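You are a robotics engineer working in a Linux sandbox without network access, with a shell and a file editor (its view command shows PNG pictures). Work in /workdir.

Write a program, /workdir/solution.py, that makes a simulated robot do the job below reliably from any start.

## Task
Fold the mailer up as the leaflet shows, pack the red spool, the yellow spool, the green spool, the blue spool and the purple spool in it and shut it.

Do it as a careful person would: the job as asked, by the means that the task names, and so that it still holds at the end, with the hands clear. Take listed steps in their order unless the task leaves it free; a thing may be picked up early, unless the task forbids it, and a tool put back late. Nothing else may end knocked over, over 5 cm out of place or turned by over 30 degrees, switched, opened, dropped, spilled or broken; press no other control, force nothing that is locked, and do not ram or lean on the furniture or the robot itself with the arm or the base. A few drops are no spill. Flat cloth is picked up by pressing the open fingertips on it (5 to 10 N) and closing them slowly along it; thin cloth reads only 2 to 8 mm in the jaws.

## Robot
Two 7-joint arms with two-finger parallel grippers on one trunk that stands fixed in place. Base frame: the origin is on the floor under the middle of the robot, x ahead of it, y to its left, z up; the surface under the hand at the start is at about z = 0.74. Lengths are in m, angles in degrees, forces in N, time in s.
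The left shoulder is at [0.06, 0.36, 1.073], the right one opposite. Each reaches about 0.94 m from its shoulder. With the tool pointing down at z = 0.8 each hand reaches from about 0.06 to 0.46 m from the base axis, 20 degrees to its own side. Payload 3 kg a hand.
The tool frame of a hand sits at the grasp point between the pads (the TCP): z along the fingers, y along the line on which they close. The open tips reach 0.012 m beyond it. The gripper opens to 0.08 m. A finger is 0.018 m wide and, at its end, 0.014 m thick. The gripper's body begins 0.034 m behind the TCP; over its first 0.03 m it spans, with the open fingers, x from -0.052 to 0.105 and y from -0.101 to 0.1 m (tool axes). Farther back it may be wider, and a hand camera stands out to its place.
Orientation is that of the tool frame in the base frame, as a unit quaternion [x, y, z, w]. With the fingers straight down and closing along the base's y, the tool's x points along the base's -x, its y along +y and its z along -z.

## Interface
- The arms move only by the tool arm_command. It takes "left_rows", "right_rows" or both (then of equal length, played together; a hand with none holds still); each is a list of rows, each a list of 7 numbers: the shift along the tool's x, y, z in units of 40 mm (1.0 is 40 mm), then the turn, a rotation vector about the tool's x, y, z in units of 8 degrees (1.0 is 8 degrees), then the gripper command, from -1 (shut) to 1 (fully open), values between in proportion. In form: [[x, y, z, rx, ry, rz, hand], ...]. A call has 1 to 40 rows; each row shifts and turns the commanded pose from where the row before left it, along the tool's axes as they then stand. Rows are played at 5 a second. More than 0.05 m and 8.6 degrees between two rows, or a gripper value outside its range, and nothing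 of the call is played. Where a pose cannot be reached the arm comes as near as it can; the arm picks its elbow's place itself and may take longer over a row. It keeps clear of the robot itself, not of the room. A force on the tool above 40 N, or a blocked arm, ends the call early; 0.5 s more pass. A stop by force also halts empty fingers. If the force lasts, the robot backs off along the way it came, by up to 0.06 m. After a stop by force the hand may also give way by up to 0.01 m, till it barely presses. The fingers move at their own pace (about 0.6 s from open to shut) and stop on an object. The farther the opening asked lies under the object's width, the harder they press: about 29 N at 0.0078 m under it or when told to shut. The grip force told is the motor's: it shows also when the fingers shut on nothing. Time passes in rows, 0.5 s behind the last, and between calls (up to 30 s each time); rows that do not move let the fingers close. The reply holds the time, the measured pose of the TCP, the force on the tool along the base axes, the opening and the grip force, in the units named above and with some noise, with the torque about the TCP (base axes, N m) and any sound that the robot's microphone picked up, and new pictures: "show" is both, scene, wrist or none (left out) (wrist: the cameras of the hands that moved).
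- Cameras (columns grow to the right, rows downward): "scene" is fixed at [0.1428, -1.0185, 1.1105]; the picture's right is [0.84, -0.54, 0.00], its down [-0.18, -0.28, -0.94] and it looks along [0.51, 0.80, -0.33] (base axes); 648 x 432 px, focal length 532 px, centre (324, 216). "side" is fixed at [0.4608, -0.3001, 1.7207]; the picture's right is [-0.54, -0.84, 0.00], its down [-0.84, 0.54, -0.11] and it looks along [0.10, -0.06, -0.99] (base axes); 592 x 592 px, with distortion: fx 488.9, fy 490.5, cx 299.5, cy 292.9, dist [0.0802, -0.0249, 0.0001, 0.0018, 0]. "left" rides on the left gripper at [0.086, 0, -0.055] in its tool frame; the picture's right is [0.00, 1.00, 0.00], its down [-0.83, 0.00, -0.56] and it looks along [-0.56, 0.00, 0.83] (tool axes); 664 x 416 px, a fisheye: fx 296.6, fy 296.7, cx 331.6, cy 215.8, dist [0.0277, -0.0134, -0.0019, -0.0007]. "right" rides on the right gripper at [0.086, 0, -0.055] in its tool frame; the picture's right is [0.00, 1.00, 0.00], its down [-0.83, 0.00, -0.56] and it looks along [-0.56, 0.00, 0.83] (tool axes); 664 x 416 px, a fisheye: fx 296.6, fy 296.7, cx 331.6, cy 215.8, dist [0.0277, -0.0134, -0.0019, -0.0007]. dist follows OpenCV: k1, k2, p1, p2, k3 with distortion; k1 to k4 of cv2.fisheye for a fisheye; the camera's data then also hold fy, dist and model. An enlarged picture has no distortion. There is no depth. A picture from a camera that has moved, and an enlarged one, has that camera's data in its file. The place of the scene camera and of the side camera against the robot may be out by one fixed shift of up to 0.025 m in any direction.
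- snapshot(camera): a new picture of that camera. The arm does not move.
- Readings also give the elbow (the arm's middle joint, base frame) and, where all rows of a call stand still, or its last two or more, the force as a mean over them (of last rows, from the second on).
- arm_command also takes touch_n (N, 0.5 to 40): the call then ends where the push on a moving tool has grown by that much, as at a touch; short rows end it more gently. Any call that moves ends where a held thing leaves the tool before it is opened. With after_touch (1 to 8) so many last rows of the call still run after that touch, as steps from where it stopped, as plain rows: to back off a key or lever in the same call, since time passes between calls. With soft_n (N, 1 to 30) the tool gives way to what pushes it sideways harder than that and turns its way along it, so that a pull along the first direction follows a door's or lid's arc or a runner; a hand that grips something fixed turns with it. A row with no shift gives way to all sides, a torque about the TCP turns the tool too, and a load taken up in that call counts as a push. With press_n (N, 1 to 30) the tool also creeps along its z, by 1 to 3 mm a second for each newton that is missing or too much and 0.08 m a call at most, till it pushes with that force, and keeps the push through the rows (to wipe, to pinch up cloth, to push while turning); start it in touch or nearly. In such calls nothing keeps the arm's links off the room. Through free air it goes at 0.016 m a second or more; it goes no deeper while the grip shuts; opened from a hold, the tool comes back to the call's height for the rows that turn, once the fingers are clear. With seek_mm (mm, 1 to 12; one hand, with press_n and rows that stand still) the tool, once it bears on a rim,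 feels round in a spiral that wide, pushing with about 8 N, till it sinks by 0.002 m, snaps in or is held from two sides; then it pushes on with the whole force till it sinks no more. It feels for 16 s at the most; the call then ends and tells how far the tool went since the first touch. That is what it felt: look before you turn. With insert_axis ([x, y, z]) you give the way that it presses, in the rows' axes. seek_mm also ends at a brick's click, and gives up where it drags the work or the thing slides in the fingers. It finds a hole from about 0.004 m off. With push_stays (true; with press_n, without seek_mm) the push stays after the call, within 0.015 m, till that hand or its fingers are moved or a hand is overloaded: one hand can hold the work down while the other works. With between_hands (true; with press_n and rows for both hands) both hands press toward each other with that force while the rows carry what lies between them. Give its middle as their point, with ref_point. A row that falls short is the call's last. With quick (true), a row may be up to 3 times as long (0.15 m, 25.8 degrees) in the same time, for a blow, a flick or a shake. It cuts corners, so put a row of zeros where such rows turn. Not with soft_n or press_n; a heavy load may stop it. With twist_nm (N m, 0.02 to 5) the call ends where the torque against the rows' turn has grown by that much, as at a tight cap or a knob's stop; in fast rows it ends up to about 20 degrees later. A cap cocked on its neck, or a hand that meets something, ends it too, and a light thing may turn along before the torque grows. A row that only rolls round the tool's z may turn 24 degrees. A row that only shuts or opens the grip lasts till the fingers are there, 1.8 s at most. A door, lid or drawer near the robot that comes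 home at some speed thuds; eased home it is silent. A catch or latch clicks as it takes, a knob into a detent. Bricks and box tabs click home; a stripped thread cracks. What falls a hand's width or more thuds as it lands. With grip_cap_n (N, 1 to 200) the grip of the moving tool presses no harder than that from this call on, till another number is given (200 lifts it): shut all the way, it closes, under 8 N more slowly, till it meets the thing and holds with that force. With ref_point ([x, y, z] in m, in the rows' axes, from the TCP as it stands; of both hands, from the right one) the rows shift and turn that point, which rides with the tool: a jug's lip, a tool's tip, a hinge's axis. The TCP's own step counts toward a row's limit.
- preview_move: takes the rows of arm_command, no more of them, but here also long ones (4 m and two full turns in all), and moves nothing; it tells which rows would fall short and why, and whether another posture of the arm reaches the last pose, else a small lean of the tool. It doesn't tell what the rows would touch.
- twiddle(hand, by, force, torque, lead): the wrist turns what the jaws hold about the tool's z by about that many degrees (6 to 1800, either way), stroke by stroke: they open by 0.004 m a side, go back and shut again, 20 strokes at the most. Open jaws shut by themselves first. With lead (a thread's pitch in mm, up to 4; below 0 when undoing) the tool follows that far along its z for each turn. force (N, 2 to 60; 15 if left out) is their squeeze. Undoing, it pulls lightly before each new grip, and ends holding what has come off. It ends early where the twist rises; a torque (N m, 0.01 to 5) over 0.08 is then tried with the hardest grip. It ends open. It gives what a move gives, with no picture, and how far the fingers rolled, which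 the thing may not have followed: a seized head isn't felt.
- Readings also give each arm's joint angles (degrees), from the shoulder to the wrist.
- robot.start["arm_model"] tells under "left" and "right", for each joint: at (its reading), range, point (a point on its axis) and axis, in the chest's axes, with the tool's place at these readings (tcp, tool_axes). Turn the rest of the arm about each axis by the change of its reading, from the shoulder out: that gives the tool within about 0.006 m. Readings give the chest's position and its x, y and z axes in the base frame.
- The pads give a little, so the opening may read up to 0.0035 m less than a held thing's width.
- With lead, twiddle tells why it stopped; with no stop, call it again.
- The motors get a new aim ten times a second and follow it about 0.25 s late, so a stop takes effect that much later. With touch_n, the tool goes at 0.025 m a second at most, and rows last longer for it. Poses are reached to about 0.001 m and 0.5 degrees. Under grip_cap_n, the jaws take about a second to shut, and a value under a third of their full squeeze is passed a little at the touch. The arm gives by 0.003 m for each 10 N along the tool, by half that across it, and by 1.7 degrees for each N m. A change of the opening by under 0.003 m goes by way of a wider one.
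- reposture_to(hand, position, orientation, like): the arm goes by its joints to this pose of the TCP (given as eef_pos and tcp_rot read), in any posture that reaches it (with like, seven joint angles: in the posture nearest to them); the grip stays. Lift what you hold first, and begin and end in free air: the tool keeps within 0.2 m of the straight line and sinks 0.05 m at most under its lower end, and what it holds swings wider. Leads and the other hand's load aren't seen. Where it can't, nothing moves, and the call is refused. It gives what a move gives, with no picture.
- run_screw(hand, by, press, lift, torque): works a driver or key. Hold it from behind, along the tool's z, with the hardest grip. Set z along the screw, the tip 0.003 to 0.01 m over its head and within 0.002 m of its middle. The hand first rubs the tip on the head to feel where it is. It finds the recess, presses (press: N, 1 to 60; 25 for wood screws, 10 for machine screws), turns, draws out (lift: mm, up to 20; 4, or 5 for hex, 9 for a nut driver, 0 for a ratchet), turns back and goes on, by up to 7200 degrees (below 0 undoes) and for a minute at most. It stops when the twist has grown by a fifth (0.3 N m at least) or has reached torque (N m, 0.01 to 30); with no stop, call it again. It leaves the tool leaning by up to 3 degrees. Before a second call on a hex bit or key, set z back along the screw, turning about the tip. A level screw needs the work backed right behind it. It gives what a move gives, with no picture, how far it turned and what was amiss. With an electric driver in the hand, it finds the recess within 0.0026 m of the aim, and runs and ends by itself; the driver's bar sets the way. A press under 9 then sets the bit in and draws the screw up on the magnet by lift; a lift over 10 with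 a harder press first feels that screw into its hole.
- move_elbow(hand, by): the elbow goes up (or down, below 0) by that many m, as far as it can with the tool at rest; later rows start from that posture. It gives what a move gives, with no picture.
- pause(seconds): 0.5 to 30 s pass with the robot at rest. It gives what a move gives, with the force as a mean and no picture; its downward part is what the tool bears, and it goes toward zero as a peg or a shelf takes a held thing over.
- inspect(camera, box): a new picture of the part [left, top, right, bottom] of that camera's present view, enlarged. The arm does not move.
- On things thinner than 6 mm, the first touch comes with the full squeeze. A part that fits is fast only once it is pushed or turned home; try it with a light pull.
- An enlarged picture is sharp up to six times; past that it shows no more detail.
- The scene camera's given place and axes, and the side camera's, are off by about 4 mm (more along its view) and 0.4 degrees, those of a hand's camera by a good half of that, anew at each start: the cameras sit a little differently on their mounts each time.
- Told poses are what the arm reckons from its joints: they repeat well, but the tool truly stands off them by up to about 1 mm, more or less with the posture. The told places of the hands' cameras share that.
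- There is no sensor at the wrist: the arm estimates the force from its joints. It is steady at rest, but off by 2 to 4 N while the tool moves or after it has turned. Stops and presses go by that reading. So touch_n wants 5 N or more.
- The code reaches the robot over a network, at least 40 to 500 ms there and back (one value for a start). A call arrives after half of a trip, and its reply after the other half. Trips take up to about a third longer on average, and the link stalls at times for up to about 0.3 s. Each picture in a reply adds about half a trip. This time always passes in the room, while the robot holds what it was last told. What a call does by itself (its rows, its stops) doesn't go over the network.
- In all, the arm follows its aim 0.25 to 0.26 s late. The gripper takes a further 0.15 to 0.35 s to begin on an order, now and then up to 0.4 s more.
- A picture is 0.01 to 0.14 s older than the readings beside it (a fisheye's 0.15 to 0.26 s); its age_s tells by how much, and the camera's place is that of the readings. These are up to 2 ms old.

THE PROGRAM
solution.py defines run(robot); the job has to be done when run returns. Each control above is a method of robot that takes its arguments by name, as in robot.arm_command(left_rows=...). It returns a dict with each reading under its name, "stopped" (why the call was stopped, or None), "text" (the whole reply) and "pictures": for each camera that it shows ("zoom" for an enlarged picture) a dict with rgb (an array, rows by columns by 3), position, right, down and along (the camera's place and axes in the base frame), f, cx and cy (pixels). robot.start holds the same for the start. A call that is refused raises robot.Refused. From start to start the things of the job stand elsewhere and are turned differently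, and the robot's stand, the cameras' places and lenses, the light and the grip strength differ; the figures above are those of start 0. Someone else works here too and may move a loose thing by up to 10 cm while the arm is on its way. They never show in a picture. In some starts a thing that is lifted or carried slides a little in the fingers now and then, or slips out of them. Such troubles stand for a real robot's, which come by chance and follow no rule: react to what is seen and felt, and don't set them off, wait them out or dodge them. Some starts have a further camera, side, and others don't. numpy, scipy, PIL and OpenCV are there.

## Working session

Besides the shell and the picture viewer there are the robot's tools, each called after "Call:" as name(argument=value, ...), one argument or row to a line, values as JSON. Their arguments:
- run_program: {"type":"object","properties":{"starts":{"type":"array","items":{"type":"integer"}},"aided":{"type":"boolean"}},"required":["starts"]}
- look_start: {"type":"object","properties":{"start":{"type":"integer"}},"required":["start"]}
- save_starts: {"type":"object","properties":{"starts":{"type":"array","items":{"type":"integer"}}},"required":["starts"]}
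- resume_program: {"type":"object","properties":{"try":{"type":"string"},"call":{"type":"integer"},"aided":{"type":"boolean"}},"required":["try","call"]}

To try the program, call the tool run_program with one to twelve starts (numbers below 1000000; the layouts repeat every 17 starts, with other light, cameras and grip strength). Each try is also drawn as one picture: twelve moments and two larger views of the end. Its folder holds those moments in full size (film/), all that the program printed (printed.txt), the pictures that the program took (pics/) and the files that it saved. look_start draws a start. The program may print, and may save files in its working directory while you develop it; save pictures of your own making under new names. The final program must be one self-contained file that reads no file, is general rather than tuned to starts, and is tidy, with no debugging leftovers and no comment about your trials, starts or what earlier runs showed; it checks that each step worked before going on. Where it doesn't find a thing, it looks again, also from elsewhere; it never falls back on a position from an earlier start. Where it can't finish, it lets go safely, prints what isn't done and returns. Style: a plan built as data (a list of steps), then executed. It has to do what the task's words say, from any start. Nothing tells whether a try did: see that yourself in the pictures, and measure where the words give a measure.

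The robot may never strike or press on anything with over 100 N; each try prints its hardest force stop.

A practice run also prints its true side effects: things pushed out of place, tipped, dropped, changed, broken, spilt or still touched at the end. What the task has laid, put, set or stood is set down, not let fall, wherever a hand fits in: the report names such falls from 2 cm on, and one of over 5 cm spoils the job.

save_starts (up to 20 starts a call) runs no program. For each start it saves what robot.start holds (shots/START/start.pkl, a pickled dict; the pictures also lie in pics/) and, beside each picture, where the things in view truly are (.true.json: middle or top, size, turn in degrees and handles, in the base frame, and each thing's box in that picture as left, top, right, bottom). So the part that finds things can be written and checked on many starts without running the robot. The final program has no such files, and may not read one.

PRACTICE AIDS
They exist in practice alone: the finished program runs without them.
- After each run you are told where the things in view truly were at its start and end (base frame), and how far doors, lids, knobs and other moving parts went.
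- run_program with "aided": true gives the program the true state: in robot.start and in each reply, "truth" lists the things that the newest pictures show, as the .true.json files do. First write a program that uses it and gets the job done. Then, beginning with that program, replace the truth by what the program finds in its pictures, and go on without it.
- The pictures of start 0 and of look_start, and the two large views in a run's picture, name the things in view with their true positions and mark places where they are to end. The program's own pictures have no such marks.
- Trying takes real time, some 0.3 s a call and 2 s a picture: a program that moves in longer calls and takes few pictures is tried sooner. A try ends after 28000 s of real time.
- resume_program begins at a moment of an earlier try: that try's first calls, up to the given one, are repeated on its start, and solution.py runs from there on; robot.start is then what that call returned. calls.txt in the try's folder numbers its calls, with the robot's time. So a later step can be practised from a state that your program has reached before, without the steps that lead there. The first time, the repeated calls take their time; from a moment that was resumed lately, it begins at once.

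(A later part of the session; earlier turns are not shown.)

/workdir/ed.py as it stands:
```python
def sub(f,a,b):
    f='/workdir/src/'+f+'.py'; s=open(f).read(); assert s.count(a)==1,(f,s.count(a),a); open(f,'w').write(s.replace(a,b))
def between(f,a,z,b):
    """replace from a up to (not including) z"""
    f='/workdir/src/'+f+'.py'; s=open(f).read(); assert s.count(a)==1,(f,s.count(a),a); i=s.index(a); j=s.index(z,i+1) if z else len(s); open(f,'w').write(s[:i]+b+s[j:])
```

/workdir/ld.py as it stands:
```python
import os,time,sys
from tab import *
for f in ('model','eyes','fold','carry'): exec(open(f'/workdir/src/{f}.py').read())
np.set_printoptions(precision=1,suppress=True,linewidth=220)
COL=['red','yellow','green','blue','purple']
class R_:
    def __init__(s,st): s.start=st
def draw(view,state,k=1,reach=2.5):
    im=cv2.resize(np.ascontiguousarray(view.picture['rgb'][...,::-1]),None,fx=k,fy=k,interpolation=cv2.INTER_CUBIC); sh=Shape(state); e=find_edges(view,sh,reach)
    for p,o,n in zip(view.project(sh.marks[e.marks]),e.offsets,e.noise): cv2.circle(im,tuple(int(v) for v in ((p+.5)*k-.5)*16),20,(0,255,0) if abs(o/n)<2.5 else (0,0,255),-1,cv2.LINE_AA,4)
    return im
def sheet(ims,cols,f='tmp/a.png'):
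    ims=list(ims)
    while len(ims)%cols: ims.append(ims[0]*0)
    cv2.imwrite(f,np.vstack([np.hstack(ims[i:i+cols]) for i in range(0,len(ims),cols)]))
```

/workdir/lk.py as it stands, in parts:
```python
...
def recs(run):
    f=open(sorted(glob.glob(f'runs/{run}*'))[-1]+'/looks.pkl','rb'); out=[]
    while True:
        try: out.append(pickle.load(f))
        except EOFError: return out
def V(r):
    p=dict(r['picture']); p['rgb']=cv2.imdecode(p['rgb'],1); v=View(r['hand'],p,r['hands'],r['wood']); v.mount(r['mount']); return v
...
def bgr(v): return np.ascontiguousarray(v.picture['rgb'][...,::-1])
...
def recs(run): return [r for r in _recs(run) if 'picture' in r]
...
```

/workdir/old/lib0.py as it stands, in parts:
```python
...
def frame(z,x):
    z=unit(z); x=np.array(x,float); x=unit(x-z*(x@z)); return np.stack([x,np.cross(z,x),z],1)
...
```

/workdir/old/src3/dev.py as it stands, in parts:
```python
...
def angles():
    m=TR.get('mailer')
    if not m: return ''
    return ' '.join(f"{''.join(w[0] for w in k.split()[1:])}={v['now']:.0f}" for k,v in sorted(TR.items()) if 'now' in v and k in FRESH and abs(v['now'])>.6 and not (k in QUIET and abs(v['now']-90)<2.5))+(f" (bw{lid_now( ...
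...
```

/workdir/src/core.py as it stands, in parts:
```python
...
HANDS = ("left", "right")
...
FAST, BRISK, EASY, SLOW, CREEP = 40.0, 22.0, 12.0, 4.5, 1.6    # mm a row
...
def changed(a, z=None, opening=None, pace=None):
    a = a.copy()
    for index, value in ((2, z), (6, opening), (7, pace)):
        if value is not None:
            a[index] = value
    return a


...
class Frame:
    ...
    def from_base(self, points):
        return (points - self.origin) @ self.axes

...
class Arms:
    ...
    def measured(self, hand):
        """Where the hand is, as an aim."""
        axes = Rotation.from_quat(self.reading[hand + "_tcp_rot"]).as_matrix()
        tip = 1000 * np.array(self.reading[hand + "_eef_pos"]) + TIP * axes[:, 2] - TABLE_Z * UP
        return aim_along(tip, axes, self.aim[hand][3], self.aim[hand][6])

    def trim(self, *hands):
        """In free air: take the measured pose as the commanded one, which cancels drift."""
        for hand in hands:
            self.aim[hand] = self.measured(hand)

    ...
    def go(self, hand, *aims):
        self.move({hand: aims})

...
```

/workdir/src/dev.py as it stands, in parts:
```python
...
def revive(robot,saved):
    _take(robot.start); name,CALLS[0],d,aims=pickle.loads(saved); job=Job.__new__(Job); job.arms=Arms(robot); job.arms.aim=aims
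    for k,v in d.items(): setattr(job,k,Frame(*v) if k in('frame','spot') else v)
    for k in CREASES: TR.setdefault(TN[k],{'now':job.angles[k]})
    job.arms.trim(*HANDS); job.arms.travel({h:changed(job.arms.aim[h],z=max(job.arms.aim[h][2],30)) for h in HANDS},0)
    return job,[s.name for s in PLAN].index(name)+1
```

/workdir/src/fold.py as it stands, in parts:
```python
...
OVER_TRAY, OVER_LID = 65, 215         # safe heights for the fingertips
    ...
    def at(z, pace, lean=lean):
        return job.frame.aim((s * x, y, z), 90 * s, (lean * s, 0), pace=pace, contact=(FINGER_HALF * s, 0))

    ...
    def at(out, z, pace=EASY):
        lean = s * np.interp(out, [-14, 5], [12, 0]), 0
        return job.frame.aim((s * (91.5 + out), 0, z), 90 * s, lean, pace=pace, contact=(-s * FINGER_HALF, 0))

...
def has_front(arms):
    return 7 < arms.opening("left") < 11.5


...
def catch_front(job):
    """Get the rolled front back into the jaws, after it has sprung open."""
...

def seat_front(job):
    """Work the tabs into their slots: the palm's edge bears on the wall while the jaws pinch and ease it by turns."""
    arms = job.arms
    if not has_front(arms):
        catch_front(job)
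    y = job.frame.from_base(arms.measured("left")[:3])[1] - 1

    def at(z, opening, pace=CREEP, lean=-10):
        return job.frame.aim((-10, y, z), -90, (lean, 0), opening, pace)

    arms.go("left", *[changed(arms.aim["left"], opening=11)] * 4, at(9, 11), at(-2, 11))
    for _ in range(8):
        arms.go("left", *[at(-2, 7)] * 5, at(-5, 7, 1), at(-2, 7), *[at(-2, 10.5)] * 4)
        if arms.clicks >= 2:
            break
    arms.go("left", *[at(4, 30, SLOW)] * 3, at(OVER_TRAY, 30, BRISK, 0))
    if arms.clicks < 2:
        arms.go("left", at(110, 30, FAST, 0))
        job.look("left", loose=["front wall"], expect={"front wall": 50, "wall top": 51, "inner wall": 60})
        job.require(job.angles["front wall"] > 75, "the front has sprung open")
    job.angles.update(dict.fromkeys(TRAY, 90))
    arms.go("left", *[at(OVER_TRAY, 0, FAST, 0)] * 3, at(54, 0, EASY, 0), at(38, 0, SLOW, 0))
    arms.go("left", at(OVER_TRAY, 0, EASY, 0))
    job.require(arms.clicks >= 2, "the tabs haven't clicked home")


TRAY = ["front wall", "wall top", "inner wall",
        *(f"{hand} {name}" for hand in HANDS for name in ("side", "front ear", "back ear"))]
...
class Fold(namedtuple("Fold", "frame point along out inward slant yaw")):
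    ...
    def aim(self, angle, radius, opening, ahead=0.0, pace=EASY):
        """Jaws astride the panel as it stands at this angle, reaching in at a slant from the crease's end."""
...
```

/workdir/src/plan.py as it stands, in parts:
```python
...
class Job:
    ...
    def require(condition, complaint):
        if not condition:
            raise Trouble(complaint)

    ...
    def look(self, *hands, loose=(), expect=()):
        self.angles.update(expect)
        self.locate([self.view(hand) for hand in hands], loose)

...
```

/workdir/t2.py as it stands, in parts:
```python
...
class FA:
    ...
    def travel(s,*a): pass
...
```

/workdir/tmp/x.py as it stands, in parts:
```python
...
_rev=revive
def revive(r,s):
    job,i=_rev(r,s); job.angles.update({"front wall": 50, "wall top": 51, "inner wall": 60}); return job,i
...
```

View /workdir/tmp/a.png

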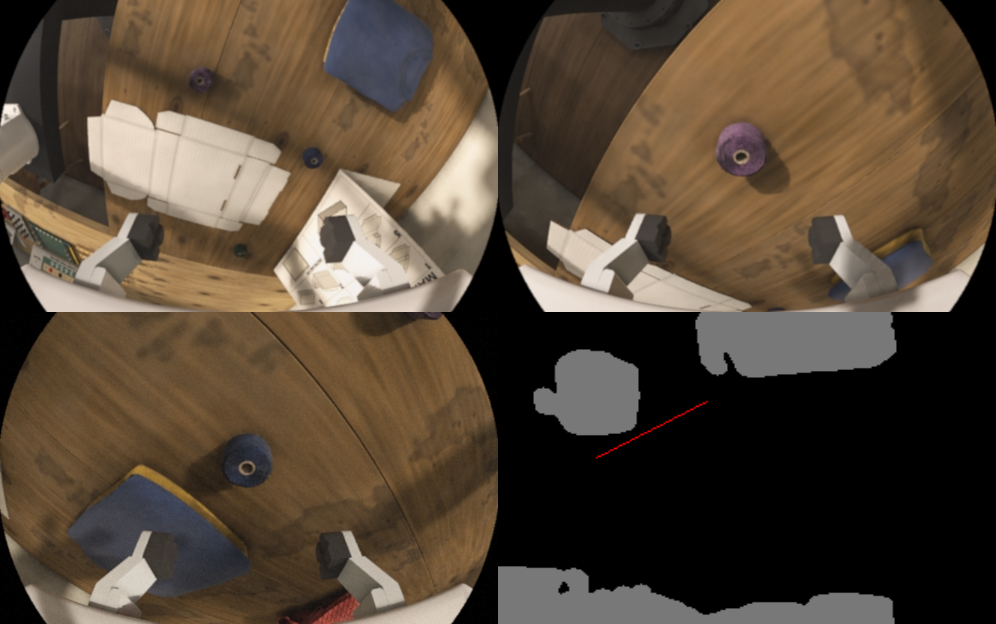

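```bash
cd /workdir && for d in runs/067_* runs/068_*; do b=$(basename $d); echo "$b cycles $(./lg $b | sed -n '/## seat/,/click/p' | grep -c '^ \.') | $(./lg $b | grep -B1 -A2 '## seat' | grep '^ \.' | cut -d'|' -f2 | tr '\n' '|') $(./lg $b | grep -A1 '## seat' | grep -o ' fw[0-9]* \|wt[0-9]* iw[0-9]*' | tr '\n' ' ')"; done; ./lg 068_start209 | sed -n '/## roll/,/## seat/p' | cut -c1-150
```

```text
067_start140 cycles 1 |  [-7 -63 10] F[-1 -3 9] o9.0 g40 j-18 | [-10 -62 7] F[-4 -1 16] o11.5 g4 j-17 | wt71 iw106 
067_start142 cycles 1 |  [-4 -64 11] F[0 -5 8] o9.0 g31 j-15 | [-5 -63 7] F[-0 -1 15] o12.6 g9 j-13 | wt71 iw104 
067_start143 cycles 0 |  [-5 -64 10] F[4 2 5] o9.1 g30 j-14 | [-6 -62 5] F[2 2 11] o11.3 g0 j-12 | 
067_start144 cycles 0 |  [-8 -64 10] F[0 2 3] o9.0 g26 j-16 | [-13 -64 6] F[-1 2 13] o11.2 g0 j-15 | 
067_start145 cycles 2 |  [-6 -63 11] F[2 -4 12] o9.1 g34 j-24 | [-8 -62 6] F[1 3 19] o13.4 g10 j-24 | [-8 -63 6] F[0 2 19] o10.8 g1 j-24 | wt72 iw102 
067_start147 cycles 0 |  [-5 -63 11] F[-2 1 11] o9.0 g37 j-11 | [-9 -63 5] F[-7 0 18] o10.8 g0 j-9 | 
067_start148 cycles 1 |  [-5 -63 11] F[-1 4 9] o9.0 g37 j-20 | [-5 -62 7] F[0 7 16] o13.0 g10 j-19 | wt71 iw103 
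067_start149 cycles 0 |  [-6 -64 12] F[0 -1 8] o9.0 g44 j-21 | [-10 -63 6] F[-3 -1 13] o11.1 g1 j-20 | 
067_start151 cycles 0 |  [-7 -63 11] F[-0 -2 5] o8.9 g44 j-10 | [-9 -63 5] F[-2 -3 14] o10.9 g0 j-7 | 
067_start152 cycles 7 |  [-7 -64 11] F[-2 0 14] o9.0 g31 j4 | [-12 -62 6] F[-3 1 21] o10.9 g1 j9 | [-11 -63 6] F[-2 1 19] o10.9 g1 j9 | wt70 iw108 
068_start201 cycles 0 |  [-6 -63 10] F[-0 -0 3] o9.2 g21 j-22 | [-11 -63 6] F[-4 -3 13] o11.0 g0 j-20 | 
068_start203 cycles 0 |  [-5 -65 10] F[4 6 5] o9.1 g25 j-2 | [-10 -65 5] F[-1 3 16] o11.0 g0 j2 | 
068_start204 cycles 1 |  [-5 -64 12] F[6 -3 10] o9.0 g44 j-4 | [-10 -64 6] F[1 -2 18] o11.7 g0 j0 | 
068_start205 cycles 0 |  [-5 -63 11] F[3 -1 8] o9.0 g24 j-10 | [-10 -63 5] F[1 -4 17] o11.5 g0 j-7 | 
068_start206 cycles 0 |  [-5 -64 10] F[0 -7 12] o9.1 g22 j-43 | [-10 -64 6] F[-2 -6 19] o10.9 g0 j-44 | 
068_start207 cycles 0 |  [-4 -64 9] F[1 1 2] o9.2 g25 j-3 | [-9 -64 5] F[-4 2 15] o10.7 g0 j1 | 
068_start209 cycles 13 |  [-5 -64 6] F[2 -0 2] o9.1 g23 j-16 | [-9 -63 7] F[-7 -2 19] o11.4 g0 j-14 | [-9 -63 7] F[-7 -2 20] o10.9 g1 j-14 | 
068_start214 cycles 1 |  [-5 -64 11] F[-1 -4 3] o9.2 g25 j-10 | [-8 -62 7] F[1 0 10] o13.3 g10 j-7 | 
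## roll the inner wall over 112 209
 .113 212s | [-150 -0 105] F[0 1 0] o0.0 g18 j-10 | [66 108 107] F[0 -2 -1] o0.0 g18 j-57
 look115 lr 0.95 479,-181,-1 fw12 wt5 ls81 lfe71 rs79 rfe74
 .116 215s | [-5 -214 64] F[1 -2 2] o41.9 g0 j-15 | [67 108 8] F[1 -1 1] o0.0 g18 j-68
 .117 217s | [-6 -214 65] F[1 -1 2] o41.9 g0 j-15 | [67 108 5] F[3 -9 21] o0.0 g18 j-69
 look118 l 0.97 479,-182,-1 fw12 wt9 ls79 lfe71 rs83 rfe74
 .119 219s | [-7 -209 17] F[-1 0 2] o41.9 g0 j-17 | [66 108 5] F[2 -9 22] o0.0 g18 j-69
 .120 224s | [-5 -80 63] F[-0 -2 7] o41.6 g0 j-14 | [66 110 5] F[2 -1 17] o0.0 g18 j-69
 look122 lr 0.87 481,-181,-1 fw77 wt53 iw12 ls78 lfe94 rs82 rfe94
 .123 227s | [-5 -53 45] F[1 -2 5] o37.4 g0 j-14 | [68 107 5] F[3 -1 17] o0.0 g18 j-69
 .124 232s | [-5 -64 6] F[2 -0 2] o9.1 g23 j-16 | [67 107 5] F[1 -1 19] o0.0 g18 j-69
## seat the tabs 124 232
```

```bash
cd /workdir && ./lg 067_start152 | sed -n '/## roll/,/## raise/p' | tail -16 | cut -c1-130; python3 - <<'E'
exec(open('lk.py').read())
R=recs('068_start209')
sel=[r for r in R if r['call'] in (121,136)]
cv2.imwrite('tmp/a.png',np.hstack([bgr(V(r)) for r in sel]))
E
```

```text
 .154 288s 481,-180,0 wt84 iw10 lfe98 rfe95 t0 | [-7 -54 47] F[2 -2 9] o37.4 g0 j3 | [66 108 5] F[-0 2 18] o0.0 g0 j-69
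 .155 293s 481,-180,0 wt72 iw108 t0 | [-7 -64 11] F[-2 0 14] o9.0 g31 j4 | [66 108 5] F[0 3 17] o0.0 g0 j-69
## seat the tabs 155 293
 .156 297s 481,-180,0 wt70 iw108 t0 | [-12 -62 6] F[-3 1 21] o10.9 g1 j9 | [66 108 5] F[0 2 17] o0.0 g0 j-69
 .157 301s 481,-180,0 wt70 iw108 t0 | [-11 -63 6] F[-2 1 19] o10.9 g1 j9 | [66 108 5] F[-0 2 17] o0.0 g0 j-69
 .158 305s 481,-180,0 wt70 iw108 t0 | [-11 -63 6] F[-3 0 20] o10.5 g1 j9 | [66 108 5] F[-0 2 17] o0.0 g0 j-69
 .159 309s 481,-180,0 wt70 iw108 t0 | [-11 -63 6] F[-4 0 22] o10.5 g2 j9 | [66 108 5] F[-0 2 17] o0.0 g0 j-69
 .160 312s 481,-180,0 wt70 iw108 t0 | [-11 -63 6] F[-4 -0 21] o10.5 g1 j9 | [65 108 5] F[-0 2 17] o0.0 g0 j-69
 .161 317s 481,-180,0 wt70 iw108 t0 | [-11 -63 6] F[-4 0 21] o10.9 g0 j9 | [65 108 5] F[-0 3 17] o0.0 g0 j-69
 .162 320s 481,-180,0 wt70 iw108 t0 | [-11 -63 6] F[-4 -0 21] o10.5 g1 j9 | [65 108 5] F[0 3 17] o0.0 g0 j-69
 TEXT heard: click, click
 .163 324s 481,-180,0 wt81 iw98 t0 | [-11 -63 5] F[-2 -0 18] o10.9 g0 j9 | [65 108 5] F[-0 2 17] o0.0 g0 j-69
 .164 326s 481,-180,0 wt81 iw98 t0 | [-12 -63 66] F[2 -0 3] o30.0 g0 j2 | [65 108 5] F[-1 2 17] o0.0 g0 j-69
 .165 329s 481,-180,0 wt84 iw95 t0 | [-12 -62 48] F[-8 -2 25] o0.0 g24 j4 | [65 108 5] F[0 3 17] o0.0 g0 j-69
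 .166 330s 481,-180,0 wt84 iw94 t0 | [-12 -64 66] F[1 2 2] o0.0 g24 j3 | [65 108 5] F[-0 2 18] o0.0 g0 j-69
## raise the back wall and the lid 166 330
```

View /workdir/tmp/a.png

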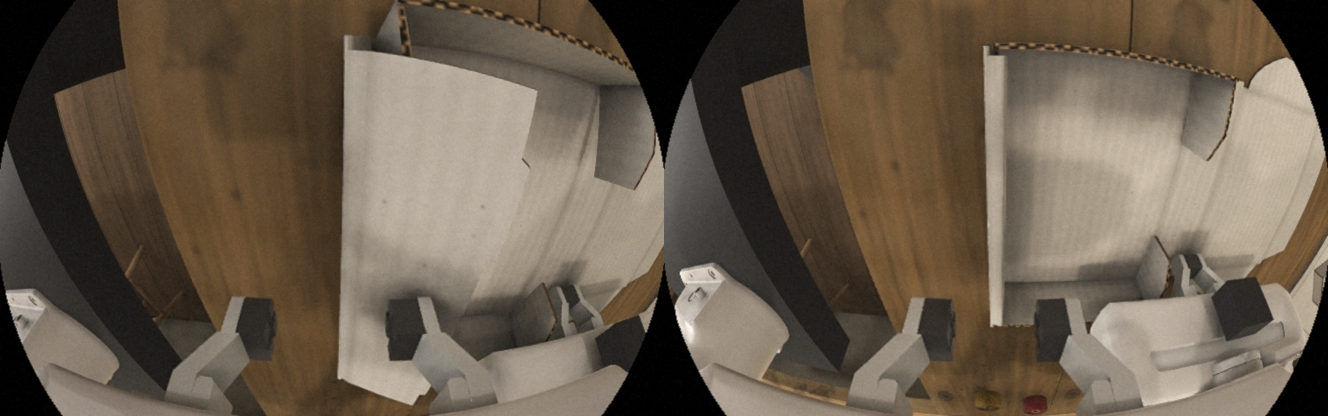

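```bash
cd /workdir && PYTHONPATH=. python3 - <<'E'
from ed import *
sub('fold','''    for _ in range(8):
        arms.go("left", *[at(-2, 7)] * 5, at(-5, 7, 1), at(-2, 7), *[at(-2, 10.5)] * 4)
''','''    for pinch in PINCHES:
        arms.go("left", *[at(-2, pinch)] * 5, at(-5, pinch, 1), at(-2, pinch), *[at(-2, 10.5)] * 4)
''')
sub('fold','''def seat_front(job):''','''PINCHES = 7, 5.5, 4, 7, 5.5, 4, 2, 6


def seat_front(job):''')
E
./rs 068_start209 'roll' 1 'CHUNK["seat the tabs"]=5; PINCHES=(5.5,4,2,0,7,5.5)'
```

```text
resume at call 124
```

Call:
resume_program(
  try="068_start209",
  call=124,
  aided=true,
)

```text
start 209: the program ran to its end; ended at 255 s after 14 calls; force stops 0; side effects: none; picture: runs/069_start209/film.png
truly, at the start (base frame, m): mailer middle [0.584, -0.377, 0.741], turned -55.0 degrees; red spool middle [0.468, -0.554, 0.751], turned -71.0 degrees; mailer inside top [0.586, -0.376, 0.743], turned -55.0 degrees; yellow spool middle [0.396, -0.531, 0.751], turned -176.0 degrees; green spool middle [0.587, -0.588, 0.751], turned 91.0 degrees; blue spool middle [0.612, -0.154, 0.751], turned -72.0 degrees; purple spool middle [0.476, -0.188, 0.751], turned -4.0 degrees; mailer inner wall middle [0.469, -0.458, 0.741], turned to 0.0 degrees (shut 90.0, open 0.0); mailer wall top middle [0.49, -0.443, 0.741], turned to -0.0 degrees (shut 90.0, open 0.0); mailer front wall middle [0.511, -0.428, 0.741], turned to -0.0 degrees (shut 90.0, open 0.0); mailer right front ear middle [0.575, -0.523, 0.741], turned to -0.0 degrees (shut 90.0, open 0.0); mailer left front ear middle [0.444, -0.337, 0.741], turned to -0.0 degrees (shut 90.0, open 0.0); mailer right side middle [0.65, -0.471, 0.741], turned to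 0.0 degrees (shut 90.0, open 0.0); mailer left side middle [0.519, -0.284, 0.741], turned to 0.0 degrees (shut 90.0, open 0.0); mailer left back ear middle [0.591, -0.233, 0.741], turned to 0.0 degrees (shut 90.0, open 0.0); mailer back wall middle [0.657, -0.326, 0.741], turned to -0.0 degrees (shut 90.0, open 0.0)
truly, at the end (base frame, m): mailer middle [0.479, -0.175, 0.742], turned -91.0 degrees; red spool middle [0.468, -0.554, 0.751], turned -71.0 degrees; mailer inside top [0.481, -0.175, 0.743], turned -91.0 degrees; yellow spool middle [0.396, -0.531, 0.751], turned -176.0 degrees; green spool middle [0.587, -0.588, 0.751], turned 91.0 degrees; blue spool middle [0.583, 0.025, 0.751], turned -72.0 degrees; purple spool middle [0.426, 0.031, 0.751], turned -4.0 degrees; mailer wall top middle [0.416, -0.174, 0.787], turned to 84.1 degrees (shut 90.0, open 0.0); mailer right back ear middle [0.541, -0.243, 0.764], turned to 89.1 degrees (shut 90.0, open 0.0); mailer inner wall middle [0.419, -0.174, 0.765], turned to 94.9 degrees (shut 90.0, open 0.0); mailer front wall middle [0.412, -0.174, 0.764], turned to 89.4 degrees (shut 90.0, open 0.0); mailer left front ear middle [0.417, -0.111, 0.765], turned to 89.6 degrees (shut 90.0, open 0.0); mailer right lid wing middle [0.653, -0.283, 0.742], turned to 0.4 degrees (shut 90.0, open 0.0); mailer back wall middle [0.568, -0.177, 0.742], turned to -0.0 degrees (shut 90.0, open 0.0); mailer right front ear middle [0.414, -0.237, 0.765], turned to 89.6 degrees (shut 90.0, open 0.0); mailer lid middle [0.652, -0.179, 0.742], turned to 0.0 degrees (shut 90.0, open 0.0)
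truly, parts that move: mailer inner wall turns from 90 (shut) to 0 (open) degrees: 0 at the start, -0.4 to 108.5 on the way, 94.9 at the end; mailer wall top turns from 90 (shut) to 0 (open) degrees: -0 at the start, -0 to 87.6 on the way, 84.1 at the end; mailer front wall turns from 90 (shut) to 0 (open) degrees: -0 at the start, -0 to 90.7 on the way, 89.4 at the end; mailer right front ear turns from 90 (shut) to 0 (open) degrees: -0 at the start, -6.6 to 131.1 on the way, 89.6 at the end; mailer left front ear turns from 90 (shut) to 0 (open) degrees: -0 at the start, -10 to 128.6 on the way, 89.6 at the end; mailer right side turns from 90 (shut) to 0 (open) degrees: 0 at the start, -0.1 to 137.6 on the way, 79.1 at the end; mailer left side turns from 90 (shut) to 0 (open) degrees: 0 at the start, -0.1 to 139.2 on the way, 78.3 at the end; mailer left back ear turns from 90 (shut) to 0 (open) degrees: 0 at the start, -10 to 159.5 on the way, 89.3 at the end
```

```bash
cd /workdir && ./lg 069 | cut -d'|' -f1,2 | cut -c1-130
```

```text
## seat the tabs 125
 .126 235s 479,-181,-1 wt72 iw101 t5 | [-6 -61 29] F[1 1 1] o13.5 g9 j-15 
 .127 237s 478,-179,-2 wt72 iw101 bw2 t4 | [-4 -61 21] F[1 1 1] o13.5 g9 j-14 
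 .128 238s 479,-177,-1 wt72 iw101 t2 | [-5 -61 13] F[2 1 3] o13.5 g9 j-14 
 .129 240s 478,-177,-1 wt72 iw102 t0 | [-5 -61 9] F[0 1 10] o13.5 g10 j-14 
 .130 241s 478,-176,-1 wt72 iw102 t0 | [-4 -61 7] F[-3 -1 17] o13.8 g9 j-14 
 .131 244s 479,-176,-1 wt76 iw104 t0 | [-4 -63 6] F[-3 -6 19] o9.4 g14 j-14 
 TEXT heard: click, click
 .132 246s 480,-177,-1 wt81 iw100 t0 | [-4 -64 6] F[-2 -5 17] o9.4 g14 j-14 
 .133 248s 479,-177,-1 wt81 iw98 t0 | [-5 -63 6] F[-0 -2 1] o10.4 g1 j-14 
 .134 250s 479,-175,-1 wt81 iw98 t0 | [-4 -62 26] F[1 -0 0] o29.4 g0 j-14 
 .135 250s 479,-175,-1 wt81 iw98 t0 | [-5 -63 66] F[-0 -0 1] o29.4 g0 j-15 
 .136 252s 479,-175,-1 wt81 iw98 t0 | [-4 -63 52] F[-1 0 4] o0.0 g18 j-15 
 .137 254s 479,-175,-1 wt83 iw96 t0 | [-4 -61 49] F[-7 -3 21] o0.0 g18 j-16 
 .138 255s 479,-175,-1 wt84 iw95 t0 | [-5 -62 67] F[1 0 0] o0.0 g18 j-15 
```

```bash
cd /workdir && PYTHONPATH=. python3 - <<'E'
from ed import *
sub('dev','''    job.arms.trim(*HANDS); job.arms.travel(''','''    if LIFT: job.arms.trim(*HANDS); job.arms.travel(''')
sub('dev','''def revive(''','''LIFT=False
def revive(''')
E
./rs 068_start209 'roll' 1 'CHUNK["seat the tabs"]=5; PINCHES=(7,5.5,4,2,0,7,5.5)'
```

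```text
resume at call 124
```

Call:
resume_program(
  try="068_start209",
  call=124,
  aided=true,
)

```text
start 209: the program ran to its end; ended at 256 s after 14 calls; force stops 0; side effects: sample box back is still touched; sample box lid is still touched; picture: runs/070_start209/film.png
truly, at the start (base frame, m): mailer middle [0.584, -0.377, 0.741], turned -55.0 degrees; red spool middle [0.468, -0.554, 0.751], turned -71.0 degrees; mailer inside top [0.586, -0.376, 0.743], turned -55.0 degrees; yellow spool middle [0.396, -0.531, 0.751], turned -176.0 degrees; green spool middle [0.587, -0.588, 0.751], turned 91.0 degrees; blue spool middle [0.612, -0.154, 0.751], turned -72.0 degrees; purple spool middle [0.476, -0.188, 0.751], turned -4.0 degrees; mailer inner wall middle [0.469, -0.458, 0.741], turned to 0.0 degrees (shut 90.0, open 0.0); mailer wall top middle [0.49, -0.443, 0.741], turned to -0.0 degrees (shut 90.0, open 0.0); mailer front wall middle [0.511, -0.428, 0.741], turned to -0.0 degrees (shut 90.0, open 0.0); mailer right front ear middle [0.575, -0.523, 0.741], turned to -0.0 degrees (shut 90.0, open 0.0); mailer left front ear middle [0.444, -0.337, 0.741], turned to -0.0 degrees (shut 90.0, open 0.0); mailer right side middle [0.65, -0.471, 0.741], turned to 0.0 degrees (shut 90.0, open 0.0); mailer left side middle [0.519, -0.284, 0.741], turned to 0.0 degrees (shut 90.0, open 0.0); mailer left back ear middle [0.591, -0.233, 0.741], turned to 0.0 degrees (shut 90.0, open 0.0); mailer back wall middle [0.657, -0.326, 0.741], turned to -0.0 degrees (shut 90.0, open 0.0)
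truly, at the end (base frame, m): mailer middle [0.481, -0.181, 0.742], turned -91.0 degrees; red spool middle [0.468, -0.554, 0.751], turned -71.0 degrees; mailer inside top [0.482, -0.181, 0.743], turned -91.0 degrees; green spool middle [0.587, -0.588, 0.751], turned 91.0 degrees; blue spool middle [0.583, 0.025, 0.751], turned -72.0 degrees; purple spool middle [0.426, 0.031, 0.751], turned -4.0 degrees; mailer wall top middle [0.417, -0.18, 0.787], turned to 84.9 degrees (shut 90.0, open 0.0); mailer right back ear middle [0.543, -0.249, 0.764], turned to 89.2 degrees (shut 90.0, open 0.0); mailer inner wall middle [0.421, -0.18, 0.765], turned to 94.2 degrees (shut 90.0, open 0.0); mailer front wall middle [0.414, -0.18, 0.764], turned to 89.4 degrees (shut 90.0, open 0.0); mailer back wall middle [0.57, -0.183, 0.741], turned to -0.1 degrees (shut 90.0, open 0.0); mailer left front ear middle [0.419, -0.116, 0.765], turned to 89.6 degrees (shut 90.0, open 0.0); mailer right lid wing middle [0.655, -0.288, 0.742], turned to 0.4 degrees (shut 90.0, open 0.0); mailer lid middle [0.654, -0.184, 0.742], turned to 0.3 degrees (shut 90.0, open 0.0); mailer right side middle [0.479, -0.273, 0.764], turned to 89.0 degrees (shut 90.0, open 0.0); mailer left side middle [0.483, -0.089, 0.764], turned to 89.0 degrees (shut 90.0, open 0.0)
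truly, parts that move: mailer inner wall turns from 90 (shut) to 0 (open) degrees: 0 at the start, 0 to 108.5 on the way, 94.2 at the end; mailer wall top turns from 90 (shut) to 0 (open) degrees: -0 at the start, -0 to 84.9 on the way, 84.9 at the end; mailer front wall turns from 90 (shut) to 0 (open) degrees: -0 at the start, -0 to 90.6 on the way, 89.4 at the end; mailer right front ear turns from 90 (shut) to 0 (open) degrees: -0 at the start, -0 to -0 on the way, -0 at the end; mailer left front ear turns from 90 (shut) to 0 (open) degrees: -0 at the start, -0 to 90.5 on the way, 89.6 at the end; mailer right side turns from 90 (shut) to 0 (open) degrees: 0 at the start, 0 to 89 on the way, 89 at the end; mailer left side turns from 90 (shut) to 0 (open) degrees: 0 at the start, 0 to 89 on the way, 89 at the end; mailer left back ear turns from 90 (shut) to 0 (open) degrees: 0 at the start, 0 to 0 on the way, 0 at the end
```

```bash
cd /workdir && ./lg 070 | cut -d'|' -f1,2 | cut -c1-130
```

```text
## seat the tabs 124
 .125 233s 481,-181,-1 wt70 iw108 t0 | [-7 -63 7] F[-1 2 2] o11.7 g0 j-15 
 .126 235s 481,-181,-1 wt71 iw107 t0 | [-9 -63 7] F[0 0 7] o11.7 g0 j-14 
 .127 236s 481,-181,-1 wt71 iw107 t0 | [-9 -63 7] F[-2 2 17] o11.4 g0 j-14 
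 .128 239s 481,-181,-1 wt70 iw108 t0 | [-9 -63 7] F[-4 -1 18] o10.4 g13 j-14 
 .129 240s 481,-181,-1 wt70 iw108 t0 | [-9 -63 7] F[-4 0 18] o10.4 g13 j-14 
 .130 243s 481,-181,-1 wt70 iw108 t0 | [-9 -63 7] F[1 0 1] o10.7 g1 j-14 
 .131 245s 481,-181,-1 wt72 iw108 t0 | [-9 -63 7] F[1 0 4] o9.1 g14 j-14 
 TEXT heard: click, click
 .132 246s 481,-181,-1 wt81 iw100 t0 | [-9 -64 6] F[-3 -6 19] o9.4 g14 j-14 
 .133 249s 481,-181,-1 wt81 iw98 t0 | [-9 -63 6] F[1 -2 3] o10.7 g1 j-14 
 .134 250s 481,-181,-1 wt81 iw98 t0 | [-9 -64 24] F[0 -0 1] o29.6 g0 j-14 
 .135 252s 481,-181,-1 wt81 iw98 t0 | [-10 -63 65] F[-0 -0 2] o29.6 g0 j-14 
 .136 254s 481,-181,-1 wt81 iw98 t0 | [-9 -64 50] F[-0 1 2] o0.0 g18 j-15 
 .137 255s 481,-181,-1 wt84 iw95 t0 | [-9 -62 49] F[-8 -2 23] o0.0 g17 j-15 
 .138 256s 481,-181,-1 wt85 iw94 t0 | [-10 -63 64] F[1 -0 -1] o0.0 g18 j-15 
```

```bash
cd /workdir && PYTHONPATH=. python3 - <<'E'
from ed import *
between('fold','PINCHES = 7,','TRAY = [','''def seat_front(job):
    """Work the tabs into their slots: the jaws pinch and ease the wall by turns, and the palm's edge bears on it."""
    arms = job.arms
    if not has_front(arms):
        catch_front(job)
    y = job.frame.from_base(arms.measured("left")[:3])[1] - 1

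    def bearing(z, opening, pace=CREEP):
        return job.frame.aim((-10, y, z), -90, (-10, 0), opening, pace)

    def above(z, opening, pace):
        return job.frame.aim((-10, y, z), -90, opening=opening, pace=pace)

    arms.go("left", *[changed(arms.aim["left"], opening=11)] * 4, bearing(9, 11), bearing(-2, 11))
    for pinch in (7, 5.5) * 4:
        arms.go("left", *[bearing(-2, pinch)] * 5, *(bearing(z, pinch) for z in (7, 7, -5, -2)), *[bearing(-2, 10.5)] * 4)
        if arms.clicks >= 2:
            break
    arms.go("left", *[bearing(4, 30, SLOW)] * 3, above(OVER_TRAY, 30, BRISK))
    if arms.clicks < 2:
        arms.go("left", above(110, 30, FAST))
        job.look("left", loose=["front wall"], expect={"front wall": 50, "wall top": 51, "inner wall": 60})
        job.require(job.angles["front wall"] > 75, "the front has sprung open")
    job.angles.update(dict.fromkeys(TRAY, 90))
    arms.go("left", *[above(OVER_TRAY, 0, FAST)] * 3, above(54, 0, EASY), above(38, 0, SLOW))
    arms.go("left", above(OVER_TRAY, 0, EASY))
    job.require(arms.clicks >= 2, "the tabs haven't clicked home")


''')
E
./rs 068_start209 'roll' 1
```

```text
resume at call 124
```

Call:
resume_program(
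  try="068_start209",
  call=124,
  aided=true,
)

```text
start 209: the program ran to its end; ended at 248 s after 5 calls; force stops 0; side effects: sample box back is still touched; sample box lid is still touched; picture: runs/071_start209/film.png
truly, at the start (base frame, m): mailer middle [0.584, -0.377, 0.741], turned -55.0 degrees; red spool middle [0.468, -0.554, 0.751], turned -71.0 degrees; mailer inside top [0.586, -0.376, 0.743], turned -55.0 degrees; yellow spool middle [0.396, -0.531, 0.751], turned -176.0 degrees; green spool middle [0.587, -0.588, 0.751], turned 91.0 degrees; blue spool middle [0.612, -0.154, 0.751], turned -72.0 degrees; purple spool middle [0.476, -0.188, 0.751], turned -4.0 degrees; mailer inner wall middle [0.469, -0.458, 0.741], turned to 0.0 degrees (shut 90.0, open 0.0); mailer wall top middle [0.49, -0.443, 0.741], turned to -0.0 degrees (shut 90.0, open 0.0); mailer front wall middle [0.511, -0.428, 0.741], turned to -0.0 degrees (shut 90.0, open 0.0); mailer right front ear middle [0.575, -0.523, 0.741], turned to -0.0 degrees (shut 90.0, open 0.0); mailer left front ear middle [0.444, -0.337, 0.741], turned to -0.0 degrees (shut 90.0, open 0.0); mailer right side middle [0.65, -0.471, 0.741], turned to 0.0 degrees (shut 90.0, open 0.0); mailer left side middle [0.519, -0.284, 0.741], turned to 0.0 degrees (shut 90.0, open 0.0); mailer left back ear middle [0.591, -0.233, 0.741], turned to 0.0 degrees (shut 90.0, open 0.0); mailer back wall middle [0.657, -0.326, 0.741], turned to -0.0 degrees (shut 90.0, open 0.0)
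truly, at the end (base frame, m): mailer middle [0.481, -0.181, 0.742], turned -91.0 degrees; red spool middle [0.468, -0.554, 0.751], turned -71.0 degrees; mailer inside top [0.483, -0.181, 0.743], turned -91.0 degrees; green spool middle [0.587, -0.588, 0.751], turned 91.0 degrees; blue spool middle [0.583, 0.025, 0.751], turned -72.0 degrees; purple spool middle [0.426, 0.031, 0.751], turned -4.0 degrees; mailer wall top middle [0.417, -0.179, 0.787], turned to 84.5 degrees (shut 90.0, open 0.0); mailer right back ear middle [0.543, -0.248, 0.764], turned to 89.2 degrees (shut 90.0, open 0.0); mailer inner wall middle [0.421, -0.179, 0.765], turned to 94.5 degrees (shut 90.0, open 0.0); mailer front wall middle [0.414, -0.179, 0.764], turned to 89.4 degrees (shut 90.0, open 0.0); mailer back wall middle [0.57, -0.183, 0.741], turned to -0.1 degrees (shut 90.0, open 0.0); mailer left front ear middle [0.419, -0.116, 0.765], turned to 89.6 degrees (shut 90.0, open 0.0); mailer right lid wing middle [0.655, -0.288, 0.742], turned to 0.4 degrees (shut 90.0, open 0.0); mailer lid middle [0.654, -0.184, 0.742], turned to 0.3 degrees (shut 90.0, open 0.0); mailer right side middle [0.479, -0.273, 0.764], turned to 89.0 degrees (shut 90.0, open 0.0); mailer left side middle [0.483, -0.089, 0.764], turned to 89.0 degrees (shut 90.0, open 0.0)
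truly, parts that move: mailer inner wall turns from 90 (shut) to 0 (open) degrees: 0 at the start, 0 to 108.5 on the way, 94.5 at the end; mailer wall top turns from 90 (shut) to 0 (open) degrees: -0 at the start, -0 to 84.5 on the way, 84.5 at the end; mailer front wall turns from 90 (shut) to 0 (open) degrees: -0 at the start, -0 to 90.6 on the way, 89.4 at the end; mailer right front ear turns from 90 (shut) to 0 (open) degrees: -0 at the start, -0 to -0 on the way, -0 at the end; mailer left front ear turns from 90 (shut) to 0 (open) degrees: -0 at the start, -0 to 90.7 on the way, 89.6 at the end; mailer right side turns from 90 (shut) to 0 (open) degrees: 0 at the start, 0 to 89 on the way, 89 at the end; mailer left side turns from 90 (shut) to 0 (open) degrees: 0 at the start, 0 to 89 on the way, 89 at the end; mailer left back ear turns from 90 (shut) to 0 (open) degrees: 0 at the start, 0 to 0 on the way, 0 at the end
```

```bash
cd /workdir && ./lg 071 | cut -d'|' -f1,2 | cut -c1-130; ./rs 067_start152 'roll' 1
```

```text
## seat the tabs 124
 .125 235s 481,-181,-1 wt71 iw108 t0 | [-9 -63 7] F[-6 -1 20] o11.4 g0 j-14 
 TEXT heard: click, click
 .126 242s 481,-181,-1 wt82 iw97 t0 | [-9 -63 6] F[-3 -0 15] o10.4 g0 j-14 
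 .127 244s 481,-181,-1 wt82 iw97 t0 | [-9 -64 65] F[0 0 -1] o30.4 g0 j-15 
 .128 247s 481,-181,-1 wt84 iw95 t0 | [-9 -63 49] F[-6 -6 23] o0.0 g15 j-15 
 .129 248s 481,-181,-1 wt84 iw94 t0 | [-10 -64 65] F[1 -0 -1] o0.0 g16 j-15 
resume at call 155
```

Call:
resume_program(
  try="067_start152",
  call=155,
  aided=true,
)

```text
start 152: the program ran to its end; ended at 309 s after 5 calls; force stops 3, the hardest at 40 N; side effects: sample box back is still touched; sample box lid is still touched; picture: runs/072_start152/film.png
truly, at the start (base frame, m): mailer middle [0.546, -0.307, 0.742], turned 69.0 degrees; red spool middle [0.652, -0.541, 0.751], turned 47.0 degrees; mailer inside top [0.545, -0.306, 0.743], turned 69.0 degrees; yellow spool middle [0.749, -0.528, 0.751], turned 97.0 degrees; green spool middle [0.534, -0.51, 0.751], turned 39.0 degrees; blue spool middle [0.59, -0.087, 0.751], turned -104.0 degrees; purple spool middle [0.785, -0.151, 0.751], turned -111.0 degrees; mailer right lid wing middle [0.419, -0.147, 0.741], turned to 0.0 degrees (shut 90.0, open 0.0); mailer right back ear middle [0.504, -0.169, 0.742], turned to 0.0 degrees (shut 90.0, open 0.0); mailer right side middle [0.587, -0.2, 0.742], turned to -0.0 degrees (shut 90.0, open 0.0); mailer left back ear middle [0.423, -0.382, 0.742], turned to 0.0 degrees (shut 90.0, open 0.0); mailer left side middle [0.505, -0.413, 0.742], turned to -0.0 degrees (shut 90.0, open 0.0); mailer lid middle [0.384, -0.245, 0.741], turned to 0.0 degrees (shut 90.0, open 0.0); mailer back wall middle [0.463, -0.275, 0.742], turned to -0.0 degrees (shut 90.0, open 0.0); mailer left lid wing middle [0.345, -0.341, 0.741], turned to 0.0 degrees (shut 90.0, open 0.0); mailer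 lid flap middle [0.31, -0.217, 0.741], turned to -0.0 degrees (shut 90.0, open 0.0)
truly, at the end (base frame, m): mailer middle [0.481, -0.18, 0.742], turned -90.0 degrees; red spool middle [0.652, -0.541, 0.751], turned 47.0 degrees; mailer inside top [0.483, -0.18, 0.743], turned -90.0 degrees; yellow spool middle [0.749, -0.528, 0.751], turned 97.0 degrees; green spool middle [0.534, -0.527, 0.751], turned 38.0 degrees; blue spool middle [0.615, 0.073, 0.751], turned -104.0 degrees; purple spool middle [0.537, 0.088, 0.751], turned -111.0 degrees; mailer wall top middle [0.418, -0.18, 0.787], turned to 85.0 degrees (shut 90.0, open 0.0); mailer right back ear middle [0.544, -0.247, 0.764], turned to 89.8 degrees (shut 90.0, open 0.0); mailer inner wall middle [0.421, -0.18, 0.765], turned to 94.0 degrees (shut 90.0, open 0.0); mailer front wall middle [0.414, -0.18, 0.764], turned to 89.4 degrees (shut 90.0, open 0.0); mailer back wall middle [0.57, -0.18, 0.741], turned to -0.1 degrees (shut 90.0, open 0.0); mailer left front ear middle [0.418, -0.116, 0.765], turned to 89.6 degrees (shut 90.0, open 0.0); mailer right lid wing middle [0.657, -0.285, 0.742], turned to 0.4 degrees (shut 90.0, open 0.0); mailer right front ear middle [0.417, -0.243, 0.765], turned to 89.6 degrees (shut 90.0, open 0.0); mailer lid middle [0.654, -0.181, 0.742], turned to 0.2 degrees (shut 90.0, open 0.0)
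truly, parts that move: mailer right lid wing turns from 90 (shut) to 0 (open) degrees: 0 at the start, 0 to 0.4 on the way, 0.4 at the end; mailer right back ear turns from 90 (shut) to 0 (open) degrees: 0 at the start, -10 to 160.6 on the way, 89.8 at the end; mailer right side turns from 90 (shut) to 0 (open) degrees: -0 at the start, -0.3 to 139.2 on the way, 79.4 at the end; mailer left back ear turns from 90 (shut) to 0 (open) degrees: 0 at the start, -9.7 to 161.5 on the way, 89.9 at the end; mailer left side turns from 90 (shut) to 0 (open) degrees: -0 at the start, -0.2 to 139.1 on the way, 80.1 at the end; mailer lid turns from 90 (shut) to 0 (open) degrees: 0 at the start, -0.1 to 0.5 on the way, 0.2 at the end; mailer back wall turns from 90 (shut) to 0 (open) degrees: -0 at the start, -0.4 to 0.2 on the way, -0.1 at the end; mailer left lid wing turns from 90 (shut) to 0 (open) degrees: 0 at the start, 0 to 0.2 on the way, 0.2 at the end
```

```bash
cd /workdir && ./lg 072 | cut -d'|' -f1,2 | cut -c1-130
```

```text
## seat the tabs 155
 .156 297s 481,-180,0 wt70 iw108 t0 | [-11 -62 6] F[-5 -1 21] o11.3 g1 j9 
 TEXT heard: click, click
 .157 304s 481,-180,0 wt81 iw98 t0 | [-11 -63 5] F[-3 -1 18] o10.5 g1 j9 
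 .158 306s 481,-180,0 wt81 iw98 t0 | [-12 -63 66] F[-1 2 4] o29.6 g0 j2 
 .159 308s 481,-180,0 wt84 iw95 t0 | [-12 -62 48] F[-8 -3 27] o0.0 g24 j2 
 .160 309s 481,-180,0 wt85 iw94 t0 | [-12 -64 66] F[1 2 3] o0.0 g24 j4 
```

```bash
cd /workdir && for d in runs/058_* runs/067_* runs/068_*; do ./lg $(basename $d) | awk -v n=$(basename $d) '/^##/{s=$2" "$3" "$4" "$5} /^ \./{last=$0} /STOP.*force on the tool/{split(last,a,"|"); print n, s, "::", $5,$6, "after", substr(a[1],1,6), "|", substr(a[2],1,28), "|", substr(a[3],1,28)}'; done
```

```text
058_start120 seat the tabs 136 :: 10 (left after  .136  |  [-7 -64 11] F[-1 -1 2] o9 j |  [67 108 5] F[2 3 15] o0 j-6
058_start120 seat the tabs 136 :: 10 (left after  .138  |  [-7 -64 5] F[-3 3 -3] o11 j |  [67 107 5] F[0 3 19] o0 j-6
058_start121 bring the blank between :: 4 (right after  .45 9 |  [-586 -433 215] F[1 -1 0] o |  [150 43 4] F[2 -1 -1] o70 j
058_start121 bring the blank between :: 4 (right after  .53 1 |  [-104 -142 4] F[3 -2 0] o0  |  [102 -141 3] F[2 0 1] o0 j2
058_start121 bring the blank between :: 6 (right after  .55 1 |  [-106 -142 0] F[2 -3 2] o0  |  [100 -144 0] F[-1 -5 12] o0
058_start121 seat the tabs 173 :: 10 (left after  .174  |  [-5 -63 7] F[3 -1 -3] o11 j |  [67 107 5] F[1 -4 20] o0 j-
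058_start122 seat the tabs 139 :: 10 (left after  .139  |  [-8 -63 10] F[1 -1 6] o9 j- |  [66 108 5] F[2 -1 24] o0 j-
058_start122 raise the back wall :: 7 (right after  .146  |  [-9 -63 64] F[1 -2 -0] o0 j |  [66 108 5] F[2 -2 23] o0 j-
058_start124 seat the tabs 159 :: 10 (left after  .159  |  [-5 -64 8] F[1 3 0] o9 j-29 |  [67 107 4] F[-5 1 26] o0 j-
058_start129 bring the blank between :: 4 (right after  .46 9 |  [-105 -142 4] F[-0 0 -3] o0 |  [102 -143 4] F[-1 1 -4] o0 
058_start129 seat the tabs 151 :: 10 (left after  .151  |  [-5 -64 11] F[1 3 3] o9 j-6 |  [67 106 5] F[-1 -1 15] o0 j
058_start133 lift the front wall :: 5 (left after  .119  |  [-21 -182 5] F[-1 2 2] o0 j |  [66 31 4] F[0 4 19] o0 j-78
058_start133 seat the tabs 135 :: 10 (left after  .135  |  [-7 -64 9] F[1 4 4] o9 j-24 |  [65 109 5] F[2 3 18] o0 j-6
058_start135 bring the blank between :: 4 (right after  .46 1 |  [-1 -179 4] F[4 -0 2] o76 j |  [-1 288 4] F[1 3 0] o76 j-4
058_start135 bring the blank between :: 19 (left after  .49 1 |  [-3 -173 -0] F[0 -8 -1] o76 |  [2 279 1] F[3 5 4] o76 j-19
058_start135 bring the blank between :: 5 (left after  .50 1 |  [-3 -174 1] F[-0 -3 -1] o76 |  [3 280 2] F[1 -1 1] o76 j-2
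058_start135 bring the blank between :: 6 (left after  .51 1 |  [-1 -173 0] F[-0 -3 -0] o76 |  [3 280 2] F[2 1 0] o76 j-24
067_start143 fold the right side :: 5 (right after  .57 1 |  [-47 -0 4] F[-1 -2 13] o0.0 |  [149 1 5] F[0 2 2] o0.0 g23
067_start144 bring the blank between :: 10 (right after  .30 5 |  [-145 2 0] F[-2 -0 1] o69.6 |  [145 0 -1] F[4 -4 -0] o70.0
067_start145 fold the right side :: 4 (right after  .50 8 |  [-46 -0 5] F[-2 -3 16] o0.0 |  [150 1 4] F[1 0 -2] o0.0 g2
067_start147 fold the right side :: 4 (right after  .68 1 |  [-46 -0 4] F[-4 -1 18] o0.0 |  [151 -1 4] F[-2 0 -1] o0.0 
067_start151 bring the blank between :: 5 (right after  .39 7 |  [-145 -1 0] F[-6 -4 1] o69. |  [146 -0 0] F[6 1 -2] o69.6 
067_start152 bring the blank between :: 12 (left after  .49 1 |  [1 -173 1] F[-2 -6 6] o75.3 |  [-2 281 2] F[-0 7 0] o75.7 
067_start152 bring the blank between :: 17 (left after  .50 1 |  [-1 -174 0] F[-1 0 4] o75.7 |  [-1 280 2] F[-1 -0 0] o75.7
067_start152 fold the right side :: 5 (right after  .80 1 |  [-45 -1 5] F[-2 -1 21] o0.0 |  [151 1 4] F[-0 0 1] o0.0 g2
068_start201 bring the blank between :: 4 (right after  .44 7 |  [-152 -0 4] F[-2 0 -2] o70. |  [153 -1 3] F[4 -7 4] o70.0 
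068_start204 bring the blank between :: 17 (left after  .40 9 |  [168 -97 0] F[-0 0 3] o75.7 |  [-170 205 2] F[-2 -1 1] o76
068_start204 fold the left side :: 5 (left after  .85 1 |  [-152 1 -0] F[4 -2 8] o0.0  |  [45 -0 5] F[-0 -3 23] o0.0 
068_start205 bring the blank between :: 4 (right after  .37 6 |  [-153 -1 4] F[5 -5 2] o70.0 |  [152 -0 4] F[2 -1 -0] o70.0
068_start206 bring the blank between :: 4 (right after  .53 1 |  [-103 -143 4] F[1 -5 9] o0. |  [104 -143 4] F[1 -1 -0] o0.
068_start207 lift the front wall :: 5 (left after  .119  |  [-20 -182 4] F[-1 0 -1] o0. |  [67 30 3] F[2 -2 25] o0.0 g
068_start207 raise the back wall :: 7 (right after  .140  |  [-9 -65 65] F[2 1 -2] o0.0  |  [67 108 5] F[1 1 20] o0.0 g
068_start214 bring the blank between :: 4 (right after  .46 8 |  [-103 -143 4] F[0 -2 -3] o0 |  [103 -143 4] F[4 -2 1] o0.0
```

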